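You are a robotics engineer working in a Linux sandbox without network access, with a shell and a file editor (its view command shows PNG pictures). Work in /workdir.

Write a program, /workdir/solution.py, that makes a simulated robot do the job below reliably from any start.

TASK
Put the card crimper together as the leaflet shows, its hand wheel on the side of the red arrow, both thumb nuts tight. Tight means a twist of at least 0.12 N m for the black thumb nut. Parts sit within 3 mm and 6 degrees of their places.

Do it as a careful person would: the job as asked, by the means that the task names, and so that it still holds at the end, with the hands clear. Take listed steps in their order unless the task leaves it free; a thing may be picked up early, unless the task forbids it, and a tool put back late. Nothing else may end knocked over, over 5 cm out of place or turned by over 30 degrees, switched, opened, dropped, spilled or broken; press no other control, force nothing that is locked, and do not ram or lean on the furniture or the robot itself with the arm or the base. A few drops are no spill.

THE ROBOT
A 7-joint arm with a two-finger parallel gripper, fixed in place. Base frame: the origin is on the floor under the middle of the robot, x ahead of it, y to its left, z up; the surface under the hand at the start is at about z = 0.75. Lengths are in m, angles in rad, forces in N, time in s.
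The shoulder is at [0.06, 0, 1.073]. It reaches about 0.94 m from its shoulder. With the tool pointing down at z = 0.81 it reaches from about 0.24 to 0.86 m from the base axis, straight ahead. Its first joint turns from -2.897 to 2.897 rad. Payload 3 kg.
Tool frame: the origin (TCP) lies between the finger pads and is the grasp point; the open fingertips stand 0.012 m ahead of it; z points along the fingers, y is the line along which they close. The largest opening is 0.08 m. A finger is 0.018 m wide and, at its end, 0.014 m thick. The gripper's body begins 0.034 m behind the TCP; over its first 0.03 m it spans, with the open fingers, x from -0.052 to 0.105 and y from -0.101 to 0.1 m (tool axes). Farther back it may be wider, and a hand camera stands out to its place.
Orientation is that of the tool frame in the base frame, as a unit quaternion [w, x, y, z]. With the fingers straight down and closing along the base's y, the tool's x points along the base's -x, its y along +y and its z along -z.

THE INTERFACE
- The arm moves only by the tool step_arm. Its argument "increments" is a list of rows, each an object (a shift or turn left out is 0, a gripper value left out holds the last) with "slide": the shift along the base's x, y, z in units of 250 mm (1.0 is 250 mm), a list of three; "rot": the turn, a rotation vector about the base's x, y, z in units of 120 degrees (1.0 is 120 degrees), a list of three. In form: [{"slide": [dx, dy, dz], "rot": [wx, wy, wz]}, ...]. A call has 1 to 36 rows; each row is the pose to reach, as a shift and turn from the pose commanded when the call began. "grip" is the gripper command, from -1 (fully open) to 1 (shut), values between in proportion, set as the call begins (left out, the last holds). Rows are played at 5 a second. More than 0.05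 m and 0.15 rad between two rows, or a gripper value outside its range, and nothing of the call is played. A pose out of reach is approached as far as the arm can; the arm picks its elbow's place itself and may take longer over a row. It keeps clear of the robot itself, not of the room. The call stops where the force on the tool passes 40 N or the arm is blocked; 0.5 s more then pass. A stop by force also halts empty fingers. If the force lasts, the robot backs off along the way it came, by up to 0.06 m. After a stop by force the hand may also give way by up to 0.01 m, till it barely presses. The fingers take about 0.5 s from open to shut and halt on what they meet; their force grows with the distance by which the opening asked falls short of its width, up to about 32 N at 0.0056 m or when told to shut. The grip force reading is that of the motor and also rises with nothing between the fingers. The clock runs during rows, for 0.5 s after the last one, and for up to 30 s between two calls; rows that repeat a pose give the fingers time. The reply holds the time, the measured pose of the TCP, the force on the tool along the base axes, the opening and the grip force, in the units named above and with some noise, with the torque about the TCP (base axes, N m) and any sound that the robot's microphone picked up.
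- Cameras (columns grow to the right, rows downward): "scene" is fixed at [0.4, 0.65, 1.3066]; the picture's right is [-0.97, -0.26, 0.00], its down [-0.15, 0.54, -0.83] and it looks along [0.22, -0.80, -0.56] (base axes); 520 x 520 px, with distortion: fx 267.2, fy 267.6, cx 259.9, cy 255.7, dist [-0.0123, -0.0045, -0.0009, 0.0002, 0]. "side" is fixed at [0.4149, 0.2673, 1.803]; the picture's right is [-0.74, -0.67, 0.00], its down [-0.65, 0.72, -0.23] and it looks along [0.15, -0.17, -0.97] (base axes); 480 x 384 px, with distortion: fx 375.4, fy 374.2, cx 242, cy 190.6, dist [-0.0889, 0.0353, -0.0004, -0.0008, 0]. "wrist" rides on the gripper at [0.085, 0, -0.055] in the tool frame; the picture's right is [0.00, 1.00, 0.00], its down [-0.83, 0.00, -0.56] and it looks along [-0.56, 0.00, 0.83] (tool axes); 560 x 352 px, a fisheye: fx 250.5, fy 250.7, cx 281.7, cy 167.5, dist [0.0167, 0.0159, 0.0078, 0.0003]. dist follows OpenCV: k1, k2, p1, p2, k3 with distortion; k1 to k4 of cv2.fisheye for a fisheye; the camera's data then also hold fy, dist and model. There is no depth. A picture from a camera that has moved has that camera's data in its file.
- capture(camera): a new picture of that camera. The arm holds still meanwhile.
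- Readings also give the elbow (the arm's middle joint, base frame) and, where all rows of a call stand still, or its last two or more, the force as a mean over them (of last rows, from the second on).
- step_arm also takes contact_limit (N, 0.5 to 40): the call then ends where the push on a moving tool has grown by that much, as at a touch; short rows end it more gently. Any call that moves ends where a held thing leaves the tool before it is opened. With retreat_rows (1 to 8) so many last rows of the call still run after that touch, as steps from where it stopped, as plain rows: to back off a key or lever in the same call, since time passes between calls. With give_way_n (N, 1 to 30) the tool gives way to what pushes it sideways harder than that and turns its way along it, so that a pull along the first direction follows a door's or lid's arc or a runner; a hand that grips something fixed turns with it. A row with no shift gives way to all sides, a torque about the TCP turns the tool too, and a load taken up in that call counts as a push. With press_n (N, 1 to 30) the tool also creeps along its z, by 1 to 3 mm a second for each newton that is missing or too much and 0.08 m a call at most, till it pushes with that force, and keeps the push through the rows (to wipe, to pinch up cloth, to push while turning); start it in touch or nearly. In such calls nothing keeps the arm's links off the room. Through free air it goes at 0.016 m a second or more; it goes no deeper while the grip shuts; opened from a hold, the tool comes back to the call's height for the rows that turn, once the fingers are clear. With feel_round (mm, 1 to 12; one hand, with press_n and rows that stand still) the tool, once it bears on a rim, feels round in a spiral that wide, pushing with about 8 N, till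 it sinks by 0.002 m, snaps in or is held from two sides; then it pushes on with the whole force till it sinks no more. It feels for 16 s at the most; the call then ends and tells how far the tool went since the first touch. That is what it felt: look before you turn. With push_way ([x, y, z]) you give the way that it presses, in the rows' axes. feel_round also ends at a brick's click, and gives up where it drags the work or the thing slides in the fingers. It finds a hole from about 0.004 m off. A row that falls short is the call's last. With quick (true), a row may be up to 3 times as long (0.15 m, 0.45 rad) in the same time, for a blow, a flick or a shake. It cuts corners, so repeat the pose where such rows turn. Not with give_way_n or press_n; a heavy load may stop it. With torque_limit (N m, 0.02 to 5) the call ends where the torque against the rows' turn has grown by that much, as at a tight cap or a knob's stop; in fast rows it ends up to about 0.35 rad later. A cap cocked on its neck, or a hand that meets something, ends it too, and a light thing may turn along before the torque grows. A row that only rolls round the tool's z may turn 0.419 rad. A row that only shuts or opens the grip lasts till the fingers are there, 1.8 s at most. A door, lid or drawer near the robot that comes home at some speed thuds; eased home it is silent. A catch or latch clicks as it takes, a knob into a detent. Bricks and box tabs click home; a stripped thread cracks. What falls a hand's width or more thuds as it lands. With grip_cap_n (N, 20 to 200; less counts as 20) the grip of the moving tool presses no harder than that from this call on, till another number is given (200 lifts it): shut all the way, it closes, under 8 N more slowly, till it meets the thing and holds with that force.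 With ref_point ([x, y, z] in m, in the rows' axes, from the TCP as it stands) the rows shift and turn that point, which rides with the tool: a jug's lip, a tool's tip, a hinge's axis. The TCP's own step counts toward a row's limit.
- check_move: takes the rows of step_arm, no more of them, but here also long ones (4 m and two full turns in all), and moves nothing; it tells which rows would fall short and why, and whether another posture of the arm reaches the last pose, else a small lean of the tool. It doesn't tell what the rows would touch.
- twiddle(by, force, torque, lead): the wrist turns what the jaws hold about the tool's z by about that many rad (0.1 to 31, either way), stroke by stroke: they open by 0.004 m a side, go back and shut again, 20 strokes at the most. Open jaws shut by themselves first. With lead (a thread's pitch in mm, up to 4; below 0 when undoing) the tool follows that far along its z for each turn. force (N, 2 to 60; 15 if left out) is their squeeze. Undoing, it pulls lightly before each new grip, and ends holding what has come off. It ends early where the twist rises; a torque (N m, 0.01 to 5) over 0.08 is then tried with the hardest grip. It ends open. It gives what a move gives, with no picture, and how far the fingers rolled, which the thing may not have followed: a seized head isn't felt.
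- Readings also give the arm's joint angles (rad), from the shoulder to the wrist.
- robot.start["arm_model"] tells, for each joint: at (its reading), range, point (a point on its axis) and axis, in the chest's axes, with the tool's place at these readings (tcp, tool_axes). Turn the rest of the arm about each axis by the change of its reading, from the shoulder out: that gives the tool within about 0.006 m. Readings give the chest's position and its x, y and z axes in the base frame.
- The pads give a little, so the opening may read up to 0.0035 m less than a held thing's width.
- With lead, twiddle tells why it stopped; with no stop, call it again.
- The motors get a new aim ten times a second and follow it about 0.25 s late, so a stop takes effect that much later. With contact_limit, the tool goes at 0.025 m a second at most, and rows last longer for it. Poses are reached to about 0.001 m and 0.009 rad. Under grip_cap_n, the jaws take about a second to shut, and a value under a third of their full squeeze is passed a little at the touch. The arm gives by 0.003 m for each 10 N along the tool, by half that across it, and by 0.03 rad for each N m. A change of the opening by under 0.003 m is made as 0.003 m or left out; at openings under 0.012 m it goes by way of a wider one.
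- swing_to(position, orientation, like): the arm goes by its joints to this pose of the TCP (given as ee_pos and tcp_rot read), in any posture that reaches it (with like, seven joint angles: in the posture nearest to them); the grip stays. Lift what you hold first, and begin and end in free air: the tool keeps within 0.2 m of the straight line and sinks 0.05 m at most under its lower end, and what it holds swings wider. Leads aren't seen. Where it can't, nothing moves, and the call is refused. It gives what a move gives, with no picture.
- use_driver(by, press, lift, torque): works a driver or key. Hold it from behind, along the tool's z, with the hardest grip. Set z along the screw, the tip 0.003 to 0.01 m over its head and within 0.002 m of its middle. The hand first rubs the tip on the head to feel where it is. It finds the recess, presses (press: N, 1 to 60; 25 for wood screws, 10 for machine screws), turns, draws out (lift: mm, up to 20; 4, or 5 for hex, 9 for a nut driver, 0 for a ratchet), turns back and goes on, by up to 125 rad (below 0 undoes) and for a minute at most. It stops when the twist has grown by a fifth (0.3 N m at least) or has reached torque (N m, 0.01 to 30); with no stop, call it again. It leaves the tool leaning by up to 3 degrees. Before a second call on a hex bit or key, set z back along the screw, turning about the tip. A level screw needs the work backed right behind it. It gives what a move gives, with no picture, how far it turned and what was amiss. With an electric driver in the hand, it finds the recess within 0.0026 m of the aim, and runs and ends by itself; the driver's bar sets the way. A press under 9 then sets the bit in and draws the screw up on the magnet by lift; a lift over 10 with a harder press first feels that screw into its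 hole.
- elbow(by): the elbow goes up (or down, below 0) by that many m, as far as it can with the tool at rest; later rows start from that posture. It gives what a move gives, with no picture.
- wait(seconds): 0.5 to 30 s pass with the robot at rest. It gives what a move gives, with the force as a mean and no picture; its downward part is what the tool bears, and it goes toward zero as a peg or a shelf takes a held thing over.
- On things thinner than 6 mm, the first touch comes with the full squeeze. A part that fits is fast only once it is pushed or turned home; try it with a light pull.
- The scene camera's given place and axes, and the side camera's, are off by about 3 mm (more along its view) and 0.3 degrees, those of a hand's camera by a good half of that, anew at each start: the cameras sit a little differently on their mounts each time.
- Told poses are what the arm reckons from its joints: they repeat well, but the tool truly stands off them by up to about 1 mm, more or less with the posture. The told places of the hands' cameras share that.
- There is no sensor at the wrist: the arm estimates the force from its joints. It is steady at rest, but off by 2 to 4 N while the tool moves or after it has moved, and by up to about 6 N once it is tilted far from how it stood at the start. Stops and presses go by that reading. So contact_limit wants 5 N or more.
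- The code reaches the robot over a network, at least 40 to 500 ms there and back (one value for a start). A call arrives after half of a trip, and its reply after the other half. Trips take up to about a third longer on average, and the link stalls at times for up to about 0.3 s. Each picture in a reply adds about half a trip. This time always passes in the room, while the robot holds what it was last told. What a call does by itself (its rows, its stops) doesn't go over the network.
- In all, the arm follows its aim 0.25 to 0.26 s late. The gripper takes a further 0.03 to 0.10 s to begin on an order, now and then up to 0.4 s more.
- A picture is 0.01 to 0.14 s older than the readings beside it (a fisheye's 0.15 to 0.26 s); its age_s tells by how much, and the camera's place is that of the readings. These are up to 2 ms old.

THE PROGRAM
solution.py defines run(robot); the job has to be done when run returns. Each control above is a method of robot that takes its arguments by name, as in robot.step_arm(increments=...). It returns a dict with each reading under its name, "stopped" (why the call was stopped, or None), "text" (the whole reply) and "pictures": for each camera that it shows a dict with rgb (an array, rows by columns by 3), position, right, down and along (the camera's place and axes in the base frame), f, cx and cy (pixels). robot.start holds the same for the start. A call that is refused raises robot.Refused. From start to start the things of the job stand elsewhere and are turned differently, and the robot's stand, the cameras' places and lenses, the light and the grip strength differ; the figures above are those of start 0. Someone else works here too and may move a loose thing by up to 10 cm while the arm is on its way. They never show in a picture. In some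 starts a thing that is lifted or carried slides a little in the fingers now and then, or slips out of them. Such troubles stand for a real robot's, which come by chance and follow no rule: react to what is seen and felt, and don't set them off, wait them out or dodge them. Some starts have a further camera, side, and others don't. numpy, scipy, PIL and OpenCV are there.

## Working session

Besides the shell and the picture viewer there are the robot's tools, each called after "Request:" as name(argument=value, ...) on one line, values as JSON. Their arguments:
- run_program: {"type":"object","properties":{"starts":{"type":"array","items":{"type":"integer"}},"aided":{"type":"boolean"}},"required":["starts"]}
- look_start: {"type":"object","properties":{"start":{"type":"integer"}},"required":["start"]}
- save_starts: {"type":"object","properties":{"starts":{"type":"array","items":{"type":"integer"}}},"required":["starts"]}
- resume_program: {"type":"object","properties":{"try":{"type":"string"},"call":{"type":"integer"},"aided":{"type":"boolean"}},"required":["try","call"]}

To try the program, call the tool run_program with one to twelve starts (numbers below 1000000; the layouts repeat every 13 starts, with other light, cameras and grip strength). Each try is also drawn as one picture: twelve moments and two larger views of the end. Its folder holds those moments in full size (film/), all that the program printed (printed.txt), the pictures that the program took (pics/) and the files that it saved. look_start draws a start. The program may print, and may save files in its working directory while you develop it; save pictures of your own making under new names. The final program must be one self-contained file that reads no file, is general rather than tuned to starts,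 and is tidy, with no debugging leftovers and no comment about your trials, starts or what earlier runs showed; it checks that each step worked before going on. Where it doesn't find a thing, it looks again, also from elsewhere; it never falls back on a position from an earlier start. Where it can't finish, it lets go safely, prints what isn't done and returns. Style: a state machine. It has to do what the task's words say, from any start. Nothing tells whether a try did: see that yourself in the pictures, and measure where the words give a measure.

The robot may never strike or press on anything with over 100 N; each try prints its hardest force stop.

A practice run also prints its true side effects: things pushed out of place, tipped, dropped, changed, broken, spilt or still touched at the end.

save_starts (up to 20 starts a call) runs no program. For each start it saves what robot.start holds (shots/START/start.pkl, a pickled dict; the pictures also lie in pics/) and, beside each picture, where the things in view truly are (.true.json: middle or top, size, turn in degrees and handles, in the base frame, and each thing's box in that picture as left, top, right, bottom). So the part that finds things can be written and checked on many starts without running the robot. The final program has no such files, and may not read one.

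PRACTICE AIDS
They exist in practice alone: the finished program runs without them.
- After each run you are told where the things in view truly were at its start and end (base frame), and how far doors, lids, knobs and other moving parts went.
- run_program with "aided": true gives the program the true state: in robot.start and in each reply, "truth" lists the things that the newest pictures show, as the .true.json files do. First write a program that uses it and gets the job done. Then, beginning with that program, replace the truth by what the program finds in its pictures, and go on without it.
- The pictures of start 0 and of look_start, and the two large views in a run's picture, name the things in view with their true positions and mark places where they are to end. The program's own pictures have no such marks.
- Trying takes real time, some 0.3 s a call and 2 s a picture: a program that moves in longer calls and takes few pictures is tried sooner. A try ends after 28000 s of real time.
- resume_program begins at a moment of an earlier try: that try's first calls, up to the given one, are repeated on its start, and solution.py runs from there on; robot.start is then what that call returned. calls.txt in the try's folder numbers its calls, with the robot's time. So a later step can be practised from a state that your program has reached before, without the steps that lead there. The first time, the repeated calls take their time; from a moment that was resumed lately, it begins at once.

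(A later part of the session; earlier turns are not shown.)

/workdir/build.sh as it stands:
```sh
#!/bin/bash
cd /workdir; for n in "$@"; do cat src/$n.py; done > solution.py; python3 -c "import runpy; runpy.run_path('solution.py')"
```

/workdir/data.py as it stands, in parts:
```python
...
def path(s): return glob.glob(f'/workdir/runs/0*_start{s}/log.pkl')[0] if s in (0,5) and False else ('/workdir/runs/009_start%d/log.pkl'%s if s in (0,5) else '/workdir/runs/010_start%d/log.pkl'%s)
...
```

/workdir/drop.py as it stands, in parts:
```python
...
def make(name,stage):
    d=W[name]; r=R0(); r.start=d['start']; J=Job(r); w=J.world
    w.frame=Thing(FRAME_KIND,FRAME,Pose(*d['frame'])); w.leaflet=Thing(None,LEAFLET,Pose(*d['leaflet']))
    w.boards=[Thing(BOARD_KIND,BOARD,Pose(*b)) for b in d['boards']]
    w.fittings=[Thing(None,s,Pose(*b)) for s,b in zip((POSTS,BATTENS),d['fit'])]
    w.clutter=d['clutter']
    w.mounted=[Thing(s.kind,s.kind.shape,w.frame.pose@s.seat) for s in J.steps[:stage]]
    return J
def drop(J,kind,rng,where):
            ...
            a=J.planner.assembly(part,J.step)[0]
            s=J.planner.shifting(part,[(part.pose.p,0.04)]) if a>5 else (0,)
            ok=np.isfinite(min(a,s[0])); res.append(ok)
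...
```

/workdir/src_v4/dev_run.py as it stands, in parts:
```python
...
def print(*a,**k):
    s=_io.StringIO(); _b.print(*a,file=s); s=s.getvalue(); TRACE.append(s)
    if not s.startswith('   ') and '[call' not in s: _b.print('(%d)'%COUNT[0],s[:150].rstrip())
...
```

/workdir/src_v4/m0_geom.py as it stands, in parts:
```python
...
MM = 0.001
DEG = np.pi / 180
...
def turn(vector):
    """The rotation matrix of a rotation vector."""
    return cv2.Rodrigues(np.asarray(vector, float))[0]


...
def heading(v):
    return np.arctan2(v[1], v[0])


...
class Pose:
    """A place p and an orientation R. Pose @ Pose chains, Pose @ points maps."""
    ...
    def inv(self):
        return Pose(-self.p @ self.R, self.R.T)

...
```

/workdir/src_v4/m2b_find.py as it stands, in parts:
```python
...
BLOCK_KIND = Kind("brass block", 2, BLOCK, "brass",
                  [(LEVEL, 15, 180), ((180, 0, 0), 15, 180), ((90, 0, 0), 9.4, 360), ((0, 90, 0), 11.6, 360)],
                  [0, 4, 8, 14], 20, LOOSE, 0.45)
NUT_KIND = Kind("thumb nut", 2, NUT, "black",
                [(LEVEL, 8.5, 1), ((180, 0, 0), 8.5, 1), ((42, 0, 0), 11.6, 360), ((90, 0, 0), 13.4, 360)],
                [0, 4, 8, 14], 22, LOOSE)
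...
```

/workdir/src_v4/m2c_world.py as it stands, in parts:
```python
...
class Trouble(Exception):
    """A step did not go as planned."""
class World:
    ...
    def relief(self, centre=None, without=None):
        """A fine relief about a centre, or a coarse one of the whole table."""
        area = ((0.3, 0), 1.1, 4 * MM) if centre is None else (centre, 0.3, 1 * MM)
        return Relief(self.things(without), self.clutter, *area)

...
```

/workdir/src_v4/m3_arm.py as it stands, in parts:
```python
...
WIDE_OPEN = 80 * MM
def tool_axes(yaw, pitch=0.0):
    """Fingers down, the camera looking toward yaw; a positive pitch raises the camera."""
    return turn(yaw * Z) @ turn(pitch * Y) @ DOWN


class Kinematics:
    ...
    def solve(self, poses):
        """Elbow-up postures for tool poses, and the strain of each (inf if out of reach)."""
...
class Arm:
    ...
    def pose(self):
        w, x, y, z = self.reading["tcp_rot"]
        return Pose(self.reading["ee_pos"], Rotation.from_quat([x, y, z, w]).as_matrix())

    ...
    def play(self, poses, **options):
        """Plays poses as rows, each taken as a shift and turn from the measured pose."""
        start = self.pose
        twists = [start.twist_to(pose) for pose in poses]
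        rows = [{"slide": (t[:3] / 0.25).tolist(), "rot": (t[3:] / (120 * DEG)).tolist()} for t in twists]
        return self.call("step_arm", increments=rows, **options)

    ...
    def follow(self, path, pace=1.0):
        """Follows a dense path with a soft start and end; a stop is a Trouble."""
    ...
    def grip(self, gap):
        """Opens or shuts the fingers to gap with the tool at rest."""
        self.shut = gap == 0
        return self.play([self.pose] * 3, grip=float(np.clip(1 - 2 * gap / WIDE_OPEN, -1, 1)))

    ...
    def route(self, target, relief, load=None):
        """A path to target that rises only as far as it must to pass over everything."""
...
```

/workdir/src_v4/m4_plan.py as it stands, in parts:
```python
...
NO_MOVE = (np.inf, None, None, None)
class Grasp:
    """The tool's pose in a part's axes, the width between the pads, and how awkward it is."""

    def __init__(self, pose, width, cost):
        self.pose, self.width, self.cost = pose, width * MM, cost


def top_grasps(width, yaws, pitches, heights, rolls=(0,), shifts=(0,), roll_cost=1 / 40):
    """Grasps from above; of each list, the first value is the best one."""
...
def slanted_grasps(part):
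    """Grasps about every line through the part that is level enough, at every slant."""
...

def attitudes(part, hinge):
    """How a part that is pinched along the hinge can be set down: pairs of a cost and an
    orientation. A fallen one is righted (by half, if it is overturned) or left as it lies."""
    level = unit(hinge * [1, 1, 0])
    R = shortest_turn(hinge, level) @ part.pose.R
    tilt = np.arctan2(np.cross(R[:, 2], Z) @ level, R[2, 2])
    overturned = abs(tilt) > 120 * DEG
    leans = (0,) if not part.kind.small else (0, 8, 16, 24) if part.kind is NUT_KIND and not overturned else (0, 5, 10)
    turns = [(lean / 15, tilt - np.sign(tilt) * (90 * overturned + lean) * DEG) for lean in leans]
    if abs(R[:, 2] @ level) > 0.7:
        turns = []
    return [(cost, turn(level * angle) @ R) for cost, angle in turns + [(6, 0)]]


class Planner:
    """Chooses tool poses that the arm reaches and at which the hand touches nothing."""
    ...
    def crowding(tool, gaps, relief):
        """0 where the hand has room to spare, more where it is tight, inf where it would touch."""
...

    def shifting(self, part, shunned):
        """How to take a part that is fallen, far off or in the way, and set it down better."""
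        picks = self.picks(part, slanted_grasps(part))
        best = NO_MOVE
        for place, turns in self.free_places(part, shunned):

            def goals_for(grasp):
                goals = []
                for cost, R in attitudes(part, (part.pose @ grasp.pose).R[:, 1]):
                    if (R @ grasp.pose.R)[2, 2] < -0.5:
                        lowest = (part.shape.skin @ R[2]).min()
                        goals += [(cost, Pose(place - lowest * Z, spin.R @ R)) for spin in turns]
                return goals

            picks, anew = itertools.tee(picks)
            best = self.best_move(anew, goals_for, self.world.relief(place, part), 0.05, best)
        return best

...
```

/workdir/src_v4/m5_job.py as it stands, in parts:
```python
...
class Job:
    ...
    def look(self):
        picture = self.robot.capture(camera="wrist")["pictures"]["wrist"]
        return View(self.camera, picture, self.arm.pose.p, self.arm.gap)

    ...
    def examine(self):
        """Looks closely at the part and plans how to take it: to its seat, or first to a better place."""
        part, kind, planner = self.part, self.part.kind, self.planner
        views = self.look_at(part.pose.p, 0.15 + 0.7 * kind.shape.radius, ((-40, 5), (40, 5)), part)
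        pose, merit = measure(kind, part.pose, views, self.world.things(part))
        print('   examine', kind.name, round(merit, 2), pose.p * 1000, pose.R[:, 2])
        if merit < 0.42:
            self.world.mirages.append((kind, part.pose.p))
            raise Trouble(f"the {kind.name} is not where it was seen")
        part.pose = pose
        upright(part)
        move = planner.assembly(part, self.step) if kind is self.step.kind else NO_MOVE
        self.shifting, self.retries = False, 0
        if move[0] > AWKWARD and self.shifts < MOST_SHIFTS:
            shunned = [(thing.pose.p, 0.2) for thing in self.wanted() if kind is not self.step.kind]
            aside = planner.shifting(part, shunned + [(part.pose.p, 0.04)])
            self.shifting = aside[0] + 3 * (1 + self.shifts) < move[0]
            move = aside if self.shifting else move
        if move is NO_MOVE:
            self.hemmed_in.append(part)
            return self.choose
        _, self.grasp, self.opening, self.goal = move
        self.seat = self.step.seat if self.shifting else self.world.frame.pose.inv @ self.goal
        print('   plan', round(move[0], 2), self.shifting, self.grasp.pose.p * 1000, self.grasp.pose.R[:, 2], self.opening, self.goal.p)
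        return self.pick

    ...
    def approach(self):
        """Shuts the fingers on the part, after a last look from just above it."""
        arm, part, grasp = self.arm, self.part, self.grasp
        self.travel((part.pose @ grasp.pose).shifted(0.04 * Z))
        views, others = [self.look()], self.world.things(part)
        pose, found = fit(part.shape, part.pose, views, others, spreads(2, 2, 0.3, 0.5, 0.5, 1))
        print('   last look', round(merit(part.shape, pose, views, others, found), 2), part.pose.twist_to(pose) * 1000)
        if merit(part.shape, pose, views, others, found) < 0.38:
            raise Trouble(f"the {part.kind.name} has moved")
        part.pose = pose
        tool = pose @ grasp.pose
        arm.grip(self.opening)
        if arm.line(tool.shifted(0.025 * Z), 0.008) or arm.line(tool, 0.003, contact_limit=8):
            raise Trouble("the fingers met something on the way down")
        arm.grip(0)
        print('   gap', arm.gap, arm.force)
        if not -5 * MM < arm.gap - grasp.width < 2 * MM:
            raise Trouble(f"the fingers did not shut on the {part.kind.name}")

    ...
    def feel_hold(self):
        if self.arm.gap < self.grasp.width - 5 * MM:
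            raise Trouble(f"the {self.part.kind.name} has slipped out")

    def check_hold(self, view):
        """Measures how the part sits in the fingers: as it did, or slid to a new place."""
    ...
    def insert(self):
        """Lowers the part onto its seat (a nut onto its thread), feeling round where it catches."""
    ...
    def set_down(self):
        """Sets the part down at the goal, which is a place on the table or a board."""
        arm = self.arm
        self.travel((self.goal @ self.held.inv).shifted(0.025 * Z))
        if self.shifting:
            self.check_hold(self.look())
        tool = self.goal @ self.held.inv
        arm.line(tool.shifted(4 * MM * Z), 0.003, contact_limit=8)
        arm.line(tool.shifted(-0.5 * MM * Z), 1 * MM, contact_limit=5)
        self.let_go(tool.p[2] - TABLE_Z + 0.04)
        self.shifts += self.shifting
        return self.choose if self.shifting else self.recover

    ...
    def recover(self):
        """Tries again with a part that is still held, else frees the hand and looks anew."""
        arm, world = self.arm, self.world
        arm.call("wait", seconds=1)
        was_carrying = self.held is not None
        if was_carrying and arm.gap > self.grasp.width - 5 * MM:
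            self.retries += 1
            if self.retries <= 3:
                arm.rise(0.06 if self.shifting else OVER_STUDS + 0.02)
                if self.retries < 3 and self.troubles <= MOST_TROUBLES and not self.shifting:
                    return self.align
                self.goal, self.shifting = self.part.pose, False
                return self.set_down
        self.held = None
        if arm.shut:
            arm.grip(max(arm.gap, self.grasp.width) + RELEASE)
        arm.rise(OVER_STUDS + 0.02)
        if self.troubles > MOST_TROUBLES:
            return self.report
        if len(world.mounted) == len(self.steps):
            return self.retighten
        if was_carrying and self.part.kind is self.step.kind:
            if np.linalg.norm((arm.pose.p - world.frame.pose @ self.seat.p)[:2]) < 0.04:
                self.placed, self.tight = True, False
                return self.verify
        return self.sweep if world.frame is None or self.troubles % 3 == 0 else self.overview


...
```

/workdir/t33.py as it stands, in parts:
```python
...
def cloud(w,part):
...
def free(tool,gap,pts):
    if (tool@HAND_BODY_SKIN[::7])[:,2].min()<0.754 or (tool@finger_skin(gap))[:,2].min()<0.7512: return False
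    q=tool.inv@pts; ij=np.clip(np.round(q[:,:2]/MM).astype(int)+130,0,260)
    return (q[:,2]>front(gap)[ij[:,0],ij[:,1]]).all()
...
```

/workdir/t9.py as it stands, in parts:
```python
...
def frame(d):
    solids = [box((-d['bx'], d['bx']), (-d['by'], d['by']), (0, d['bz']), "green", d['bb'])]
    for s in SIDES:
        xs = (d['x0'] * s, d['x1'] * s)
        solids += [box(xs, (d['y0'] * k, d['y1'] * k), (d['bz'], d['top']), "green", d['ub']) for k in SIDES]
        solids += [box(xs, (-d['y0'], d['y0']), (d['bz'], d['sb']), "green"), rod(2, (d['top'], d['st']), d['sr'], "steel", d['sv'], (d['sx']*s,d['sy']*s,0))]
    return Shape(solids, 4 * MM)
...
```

```bash
cd /workdir && cat > t34.py <<'E'
from drop import *
src=open('t33.py').read().split('def cands')[0]; exec(src)
def oris(w):
    y0=heading(w.frame.pose.R[:,0])
    return [(tool_axes(y0+yaw*DEG,p*DEG),p) for yaw in range(0,360,15) for p in range(-45,76,5)]
def low(R):
    return np.array([9*np.sign(-R[2,0])*(abs(R[2,0])>0.01),0,12])*MM
kind,stage={'nut':(NUT_KIND,6),'block':(BLOCK_KIND,3)}[sys.argv[1]]
where=sys.argv[2]; N=int(sys.argv[3]); rng=np.random.default_rng(1); res=[]
for name in W:
    J=make(name,stage); O=oris(J.world)
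    for k in range(N):
        J.world.loose=[]
        part,xy=drop(J,kind,rng,where); J.world.loose=[part]
        t0=time.process_time()
        pts=cloud(J.world,part); sk=part.pose@part.shape.skin; floor,top=sk[:,2].min(),sk[:,2].max()
        mid=part.pose@part.shape.solids[0].mid
        bare=J.world.relief(part.pose.p,part)
        row=[]
        st=J.arm.kinematics.solve([Pose(mid+0.01*Z,R) for R,p in O])[1]
        Ok=[o for o,s in zip(O,st) if np.isfinite(s)]
        for gap,hs in ((0.036,(floor+2.5*MM,mid[2]-3*MM)),(0.0,(top,))):
            C=[Pose(np.r_[mid[:2],h]-R@low(R),R) for R,p in Ok for h in hs]
            f3=[free(c,gap,pts) for c in C]
            f2=[np.isfinite(Planner.crowding(c,[gap],bare)) for c in C]
            row+=[sum(f2),sum(f3)]
        res.append(np.array(row)>0)
        print(name,k,'%5.0f %5.0f'%xy,J.world.frame.pose.R.T@part.pose.R[:,2],row,'%.0fs'%(time.process_time()-t0),flush=True)
print(np.mean(res,0))
E
export OMP_NUM_THREADS=1; (timeout 560 python3 t34.py nut base 4 > o1.txt 2>&1 &) ; timeout 560 python3 t34.py nut table 4 > o2.txt 2>&1; sleep 30; cut -c1-150 o1.txt; tail -1 o2.txt;  grep ", 0\] " o2.txt
```

```text
020_start112 0   -71    48 [0.284 0.606 0.743] [0, 0, 0, 0] 1s
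020_start112 1     3    48 [-0.  0. -1.] [0, 2, 4, 2] 1s
020_start112 2   101   -41 [ 0. -0.  1.] [5, 5, 22, 23] 1s
020_start112 3   -77   -46 [-0.  0. -1.] [0, 0, 12, 15] 1s
020_start113 0   -24    31 [ 0.879 -0.477 -0.   ] [0, 0, 0, 1] 1s
020_start113 1    87    49 [ 0. -0.  1.] [4, 1, 18, 9] 1s
020_start113 2   -94   -20 [ 0. -0.  1.] [5, 4, 0, 10] 1s
020_start113 3     6   -36 [ 0. -0.  1.] [0, 2, 0, 2] 1s
020_start114 0    85   -47 [0. 0. 1.] [21, 9, 39, 39] 1s
020_start114 1   -92     7 [ 0.13  -0.656  0.743] [0, 4, 0, 14] 1s
020_start114 2  -103   -22 [ 0.83  -0.558  0.   ] [11, 15, 16, 61] 1s
020_start114 3    97    47 [ 0.168 -0.648  0.743] [15, 13, 45, 43] 1s
020_start115 0   -98    -3 [-0.158  0.65   0.743] [0, 7, 5, 35] 1s
020_start115 1  -102   -11 [-0.  0.  1.] [4, 8, 10, 19] 1s
020_start115 2   -36    33 [ 0. -0. -1.] [0, 0, 0, 0] 1s
020_start115 3   -28   -38 [-0.  0.  1.] [0, 0, 0, 0] 1s
020_start116 0    44   -42 [-0.  0.  1.] [5, 10, 12, 25] 1s
020_start116 1   -99    22 [-0.  0.  1.] [0, 1, 0, 23] 1s
020_start116 2   -32   -40 [-0.996  0.09  -0.   ] [4, 6, 8, 32] 1s
020_start116 3   -26    35 [ 0. -0. -1.] [0, 6, 1, 21] 1s
020_start117 0    53    42 [-0.  0.  1.] [1, 6, 5, 7] 1s
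020_start117 1   -35   -50 [-0.446  0.499  0.743] [21, 21, 38, 40] 1s
020_start117 2   -16    44 [-0.  0.  1.] [6, 20, 20, 21] 1s
020_start117 3   -55    42 [ 0. -0. -1.] [4, 8, 11, 13] 1s
020_start118 0    88   -34 [0.999 0.035 0.   ] [1, 0, 2, 4] 1s
020_start118 1   -11   -45 [ 0.  0. -1.] [4, 16, 22, 24] 1s
020_start118 2     6   -47 [-0.625  0.239  0.743] [15, 25, 32, 33] 1s
020_start118 3    38    35 [0.842 0.539 0.   ] [0, 3, 2, 17] 1s
020_start120 0    13    30 [0. 0. 1.] [0, 0, 0, 5] 1s
020_start120 1    18    34 [-0. -0. -1.] [0, 2, 0, 13] 1s
020_start120 2    -6   -33 [ 0.467  0.884 -0.   ] [0, 0, 0, 0] 1s
020_start120 3    50   -37 [-0. -0. -1.] [0, 0, 0, 0] 1s
020_start121 0   -54    48 [0.659 0.115 0.743] [18, 20, 48, 52] 1s
020_start121 1    31   -47 [-0.927  0.376 -0.   ] [7, 13, 27, 29] 1s
020_start121 2    55   -50 [ 0.747 -0.665  0.   ] [21, 19, 47, 52] 1s
020_start121 3  -102   -26 [-0.972  0.234 -0.   ] [2, 5, 11, 21] 1s
020_start122 0    18   -35 [-0.  0.  1.] [0, 2, 0, 8] 1s
020_start122 1   -25   -25 [ 0. -0. -1.] [0, 0, 0, 0] 1s
020_start122 2   -95   -50 [ 0. -0. -1.] [34, 40, 54, 60] 1s
020_start122 3   -89   -37 [ 0. -0. -1.] [12, 11, 8, 21] 1s
020_start123 0    80   -51 [-0.859 -0.513 -0.   ] [36, 38, 67, 74] 1s
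020_start123 1   -59   -45 [ 0. -0. -1.] [4, 10, 21, 26] 1s
020_start123 2   -90   -45 [-0.723 -0.691  0.   ] [29, 27, 41, 47] 1s
020_start123 3  -105    49 [-0.  0.  1.] [57, 60, 60, 60] 1s
020_start128 0     6   -23 [-0. -0. -1.] [0, 0, 0, 0] 1s
020_start128 1    19    46 [-0.979  0.205 -0.   ] [0, 4, 5, 5] 1s
020_start128 2    -5    48 [ 0.781 -0.625  0.   ] [0, 2, 1, 2] 1s
020_start128 3    43    32 [-0. -0. -1.] [0, 0, 0, 2] 1s
019_start110 0   -19   -38 [ 0.129 -0.657  0.743] [4, 16, 9, 28] 1s
019_start110 1   -44    47 [0.46  0.487 0.743] [14, 16, 40, 44] 1s
019_start110 2    -2   -34 [-0.001 -0.    -1.   ] [0, 6, 0, 20] 1s
019_start110 3   -86   -40 [-0.38   0.551  0.743] [14, 12, 9, 14] 1s
019_start111 0  -101    45 [-0.  0. -1.] [24, 23, 43, 47] 1s
019_start111 1   -45    45 [ 0. -0.  1.] [0, 1, 5, 13] 1s
019_start111 2    44    42 [-0.543 -0.391  0.743] [0, 0, 0, 1] 1s
019_start111 3   -15   -31 [-0.  0. -1.] [0, 0, 0, 0] 1s
[0.536 0.75  0.661 0.857]
[0.857 0.821 0.946 0.946]
020_start112 0  -107    85 [-0.  0. -1.] [0, 0, 0, 0] 1s
020_start112 1  -102    89 [-0.984  0.178  0.   ] [0, 0, 0, 0] 1s
020_start122 2   127    31 [-0.  0.  1.] [0, 0, 0, 0] 0s
```

```bash
cd /workdir && python3 - <<'E'
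import re
p='src/m4_plan.py'; s=open(p).read()
s=s.replace('''    """The tool's pose in a part's axes, the width between the pads, and how awkward it is."""

    def __init__(self, pose, width, cost):
        self.pose, self.width, self.cost = pose, width * MM, cost
''','''    """The tool's pose in a part's axes, the width between the pads, and how awkward it is.
    In a rough grasp the part may turn as the fingers shut, so that they end closer together."""

    def __init__(self, pose, width, cost, rough=False):
        self.pose, self.width, self.cost, self.rough = pose, width * MM, cost, rough
        self.least = (9 if rough else width - 5) * MM
''')
s=s.replace('''def attitudes(part, hinge):
    """How a part that is pinched along the hinge can be set down: pairs of a cost and an
    orientation. A fallen one is righted (by half, if it is overturned) or left as it lies."""
    level''','''def rough_grasps(part, frame):
    """Pinches with the pads' lowest corners, for a small part that lies close by the frame."""
    middle = part.pose @ part.shape.solids[0].mid
    skin = part.pose @ part.shape.skin - middle
    depths = np.linspace(skin[:, 2].min() + 3 * MM, -3 * MM, 3)
    grasps = []
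    for yaw, pitch in itertools.product(range(0, 360, 15), range(-40, 66, 5)):
        R = frame.pose.R @ tool_axes(yaw * DEG, pitch * DEG)
        corner, across = np.array([-9 * np.sign(pitch), 0, 12]) * MM, skin @ R[:, 1]
        for rank, depth in enumerate(depths):
            tool = Pose(middle + depth * Z + R @ (Y * (across.max() + across.min()) / 2 - corner), R)
            grasps.append(Grasp(part.pose.inv @ tool, np.ptp(across) / MM, rank / 3 + abs(pitch) / 100, True))
    return grasps


def attitudes(part, grasp):
    """How a part that is so held can be set down: pairs of a cost and an orientation.
    A fallen one is righted (by half, if it is overturned) or left about as it lies."""
    hinge = (part.pose @ grasp.pose).R[:, 1]
    level''')
s=s.replace('''    if abs(R[:, 2] @ level) > 0.7:
        turns = []
    return [(cost, turn(level * angle) @ R) for cost, angle in turns + [(6, 0)]]''','''    if grasp.rough or abs(R[:, 2] @ level) > 0.7:
        turns = []
    turns += [(6 + abs(lean) / 15, lean * DEG) for lean in ((0, -15, 15) if part.kind.small else (0,))]
    return [(cost, turn(level * angle) @ R) for cost, angle in turns]''')
s=s.replace('''    def shifting(self, part, shunned):
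        """How to take a part that is fallen, far off or in the way, and set it down better."""
        picks = self.picks(part, slanted_grasps(part))
''','''    def shifting(self, part, grasps, shunned):
        """How to take a part that is fallen, far off or in the way, and set it down better."""
        picks = self.picks(part, grasps)
''')
s=s.replace('''attitudes(part, (part.pose @ grasp.pose).R[:, 1]):''','''attitudes(part, grasp):''')
open(p,'w').write(s)
p='src/m5_job.py'; s=open(p).read()
s=s.replace('''            aside = planner.shifting(part, shunned + [(part.pose.p, 0.04)])
''','''            shunned.append((part.pose.p, 0.04))
            aside = planner.shifting(part, slanted_grasps(part), shunned)
            if aside is NO_MOVE and move is NO_MOVE and kind.small:
                aside = planner.shifting(part, rough_grasps(part, self.world.frame), shunned)
''')
s=s.replace("if not -5 * MM < arm.gap - grasp.width < 2 * MM:","if not grasp.least < arm.gap < grasp.width + 2 * MM:")
s=s.replace("if self.arm.gap < self.grasp.width - 5 * MM:","if self.arm.gap < self.grasp.least:")
s=s.replace("arm.gap > self.grasp.width - 5 * MM:","arm.gap > self.grasp.least:")
s=s.replace('''        if self.shifting:
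            self.check_hold(self.look())''','''        if self.shifting and not self.grasp.rough:
            self.check_hold(self.look())''')
open(p,'w').write(s)
s=open('drop.py').read()
s=s.replace('''s=J.planner.shifting(part,[(part.pose.p,0.04)]) if a>5 else (0,)''','''s=J.planner.shifting(part,slanted_grasps(part),[(part.pose.p,0.04)]) if a>5 else (0,)
            if s is NO_MOVE: s=J.planner.shifting(part,rough_grasps(part,J.world.frame),[(part.pose.p,0.04)]); print('R',end='')''')
open('drop.py','w').write(s)
E
python3 - <<'E'
import sys; sys.path.insert(0,'/workdir')
from rp import *
for p in (-40,40):
    R=tool_axes(0,p*DEG); print(p,[ (x,(R@np.array([x,0,12]))[2]) for x in (-9,9)])
E
export OMP_NUM_THREADS=1; (timeout 560 python3 drop.py nut base 4 > o1.txt 2>&1 &) ; timeout 560 python3 drop.py nut table 4 > o2.txt 2>&1; sleep 30; cat o1.txt; grep -v "^0[12]" o2.txt
```

```text
-40 [(-9, -3.4074448302488825), (9, -14.97762180460659)]
40 [(-9, -14.97762180460659), (9, -3.4074448302488825)]
R020_start112 0   -71    48 [0.284 0.606 0.743] inf inf 2s FAIL
R020_start112 1     3    48 [-0.  0. -1.] inf inf 2s FAIL
020_start112 2   101   -41 [ 0. -0.  1.] inf 5.1 2s 
R020_start112 3   -77   -46 [-0.  0. -1.] inf inf 3s FAIL
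R020_start113 0   -24    31 [ 0.879 -0.477 -0.   ] inf inf 2s FAIL
020_start113 1    87    49 [ 0. -0.  1.] inf 2.8 2s 
R020_start113 2   -94   -20 [ 0. -0.  1.] inf inf 2s FAIL
R020_start113 3     6   -36 [ 0. -0.  1.] inf inf 2s FAIL
020_start114 0    85   -47 [0. 0. 1.] inf 2.9 3s 
R020_start114 1   -92     7 [ 0.13  -0.656  0.743] inf inf 2s FAIL
R020_start114 2  -103   -22 [ 0.83  -0.558  0.   ] inf 8.3 2s 
020_start114 3    97    47 [ 0.168 -0.648  0.743] inf 4.3 2s 
R020_start115 0   -98    -3 [-0.158  0.65   0.743] inf inf 2s FAIL
R020_start115 1  -102   -11 [-0.  0.  1.] inf 8.6 3s 
R020_start115 2   -36    33 [ 0. -0. -1.] inf inf 2s FAIL
R020_start115 3   -28   -38 [-0.  0.  1.] inf inf 2s FAIL
R020_start116 0    44   -42 [-0.  0.  1.] inf 8.1 3s 
R020_start116 1   -99    22 [-0.  0.  1.] inf inf 2s FAIL
R020_start116 2   -32   -40 [-0.996  0.09  -0.   ] inf 9.0 2s 
R020_start116 3   -26    35 [ 0. -0. -1.] inf inf 2s FAIL
R020_start117 0    53    42 [-0.  0.  1.] inf inf 3s FAIL
R020_start117 1   -35   -50 [-0.446  0.499  0.743] inf 8.0 3s 
020_start117 2   -16    44 [-0.  0.  1.] inf 3.6 2s 
R020_start117 3   -55    42 [ 0. -0. -1.] inf 8.6 3s 
R020_start118 0    88   -34 [0.999 0.035 0.   ] inf inf 3s FAIL
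020_start118 1   -11   -45 [ 0.  0. -1.] inf 4.9 2s 
R020_start118 2     6   -47 [-0.625  0.239  0.743] inf 8.1 4s 
R020_start118 3    38    35 [0.842 0.539 0.   ] inf inf 3s FAIL
R020_start120 0    13    30 [0. 0. 1.] inf inf 4s FAIL
R020_start120 1    18    34 [-0. -0. -1.] inf inf 3s FAIL
R020_start120 2    -6   -33 [ 0.467  0.884 -0.   ] inf inf 2s FAIL
R020_start120 3    50   -37 [-0. -0. -1.] inf inf 3s FAIL
R020_start121 0   -54    48 [0.659 0.115 0.743] inf 8.0 4s 
R020_start121 1    31   -47 [-0.927  0.376 -0.   ] inf 7.8 3s 
R020_start121 2    55   -50 [ 0.747 -0.665  0.   ] inf 7.7 4s 
R020_start121 3  -102   -26 [-0.972  0.234 -0.   ] inf 10.1 2s 
R020_start122 0    18   -35 [-0.  0.  1.] inf inf 3s FAIL
R020_start122 1   -25   -25 [ 0. -0. -1.] inf inf 3s FAIL
020_start122 2   -95   -50 [ 0. -0. -1.] inf 9.0 2s 
020_start122 3   -89   -37 [ 0. -0. -1.] inf 10.8 2s 
020_start123 0    80   -51 [-0.859 -0.513 -0.   ] inf 9.5 2s 
020_start123 1   -59   -45 [ 0. -0. -1.] inf 10.7 2s 
020_start123 2   -90   -45 [-0.723 -0.691  0.   ] inf 4.8 2s 
020_start123 3  -105    49 [-0.  0.  1.] inf 2.3 3s 
R020_start128 0     6   -23 [-0. -0. -1.] inf inf 3s FAIL
R020_start128 1    19    46 [-0.979  0.205 -0.   ] inf inf 3s FAIL
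R020_start128 2    -5    48 [ 0.781 -0.625  0.   ] inf inf 2s FAIL
R020_start128 3    43    32 [-0. -0. -1.] inf inf 3s FAIL
R019_start110 0   -19   -38 [ 0.129 -0.657  0.743] inf 9.2 2s 
R019_start110 1   -44    47 [0.46  0.487 0.743] inf 7.7 3s 
R019_start110 2    -2   -34 [-0.001 -0.    -1.   ] inf inf 3s FAIL
R019_start110 3   -86   -40 [-0.38   0.551  0.743] inf 9.0 3s 
019_start111 0  -101    45 [-0.  0. -1.] inf 9.6 2s 
019_start111 1   -45    45 [ 0. -0.  1.] inf 10.3 2s 
R019_start111 2    44    42 [-0.543 -0.391  0.743] inf inf 3s FAIL
R019_start111 3   -15   -31 [-0.  0. -1.] inf inf 3s FAIL
0.5
R020_start112 0  -107    85 [-0.  0. -1.] inf inf 3s FAIL
R020_start112 1  -102    89 [-0.984  0.178  0.   ] inf inf 2s FAIL
R020_start112 2  -138     5 [-0.  0. -1.] inf inf 2s FAIL
R020_start112 3   108    72 [ 0.464 -0.483  0.743] inf 6.6 2s 
R020_start115 0     8   -67 [ 0.251  0.968 -0.   ] inf 9.5 2s 
R020_start118 0   -11    73 [ 0.581 -0.332  0.743] inf 7.3 3s 
R020_start118 2   -49   -70 [ 0.  0. -1.] inf 9.7 4s 
R020_start120 1    35   -89 [-0.647 -0.763  0.   ] inf 7.1 3s 
R020_start120 2   125    32 [-0. -0. -1.] inf inf 3s FAIL
R020_start121 0   134    28 [ 0.244 -0.623  0.743] inf 9.6 3s 
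R020_start121 1  -134   -55 [0.425 0.517 0.743] inf 6.8 4s 
R020_start122 0    74   -71 [ 0. -0. -1.] inf inf 3s FAIL
R020_start122 2   127    31 [-0.  0.  1.] inf inf 3s FAIL
R020_start128 2   -91   -75 [-0. -0. -1.] inf inf 3s FAIL
R020_start128 3    16    81 [-0.437 -0.507  0.743] inf 7.1 2s 
R019_start111 0  -125   -36 [-0.  0. -1.] inf 9.5 4s 
R019_start111 1  -124   -25 [-0.  0. -1.] inf 9.5 3s 
R019_start111 2    -9    71 [-0.481 -0.876 -0.   ] inf 7.9 4s 
0.875
```

```bash
cd /workdir && cat > src/dev_drop.py <<'E'


_travel=Job.travel
DROP=dict(done=set(),rng=None,p=0.7)
def _t(self,tool):
    k=len(self.world.mounted)
    if DROP['rng'] is None: DROP['rng']=np.random.default_rng(int(abs(self.world.frame.pose.p[0] if self.world.frame else 0)*1e7)) if self.world.frame else None
    if self.held is not None and not self.shifting and k not in DROP['done']:
        DROP['done'].add(k); rng=DROP['rng']
        if rng.random()<(0.45,0.45,0.7,0.7,0.7,0.9,0.9)[k]:
            path=self.arm.route(tool,self.world.relief(without=self.part),self.held@self.part.shape.skin)
            cut=max(2,int(len(path)*rng.uniform(0.45,1.0)))
            self.arm.follow(path[:cut],0.7)
            print('FORCED DROP',self.part.kind.name,cut,len(path),(self.world.frame.pose.inv@(self.arm.pose@self.held).p*1000).round())
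            self.arm.play([self.arm.pose]*3,grip=float(np.clip(1-2*(self.grasp.width+0.02)/WIDE_OPEN,-1,1)))
            self.arm.grip(0)
            raise Trouble('dropped')
    _travel(self,tool)
Job.travel=_t
E
cat > bd.sh <<'E'
#!/bin/bash
cd /workdir; ./build.sh m0_geom m1_parts m2_vision m2b_find m2c_world m3_arm m4_plan m5_job dev_run dev_drop
E
chmod +x bd.sh; ./bd.sh
```

```text
(no output)
```

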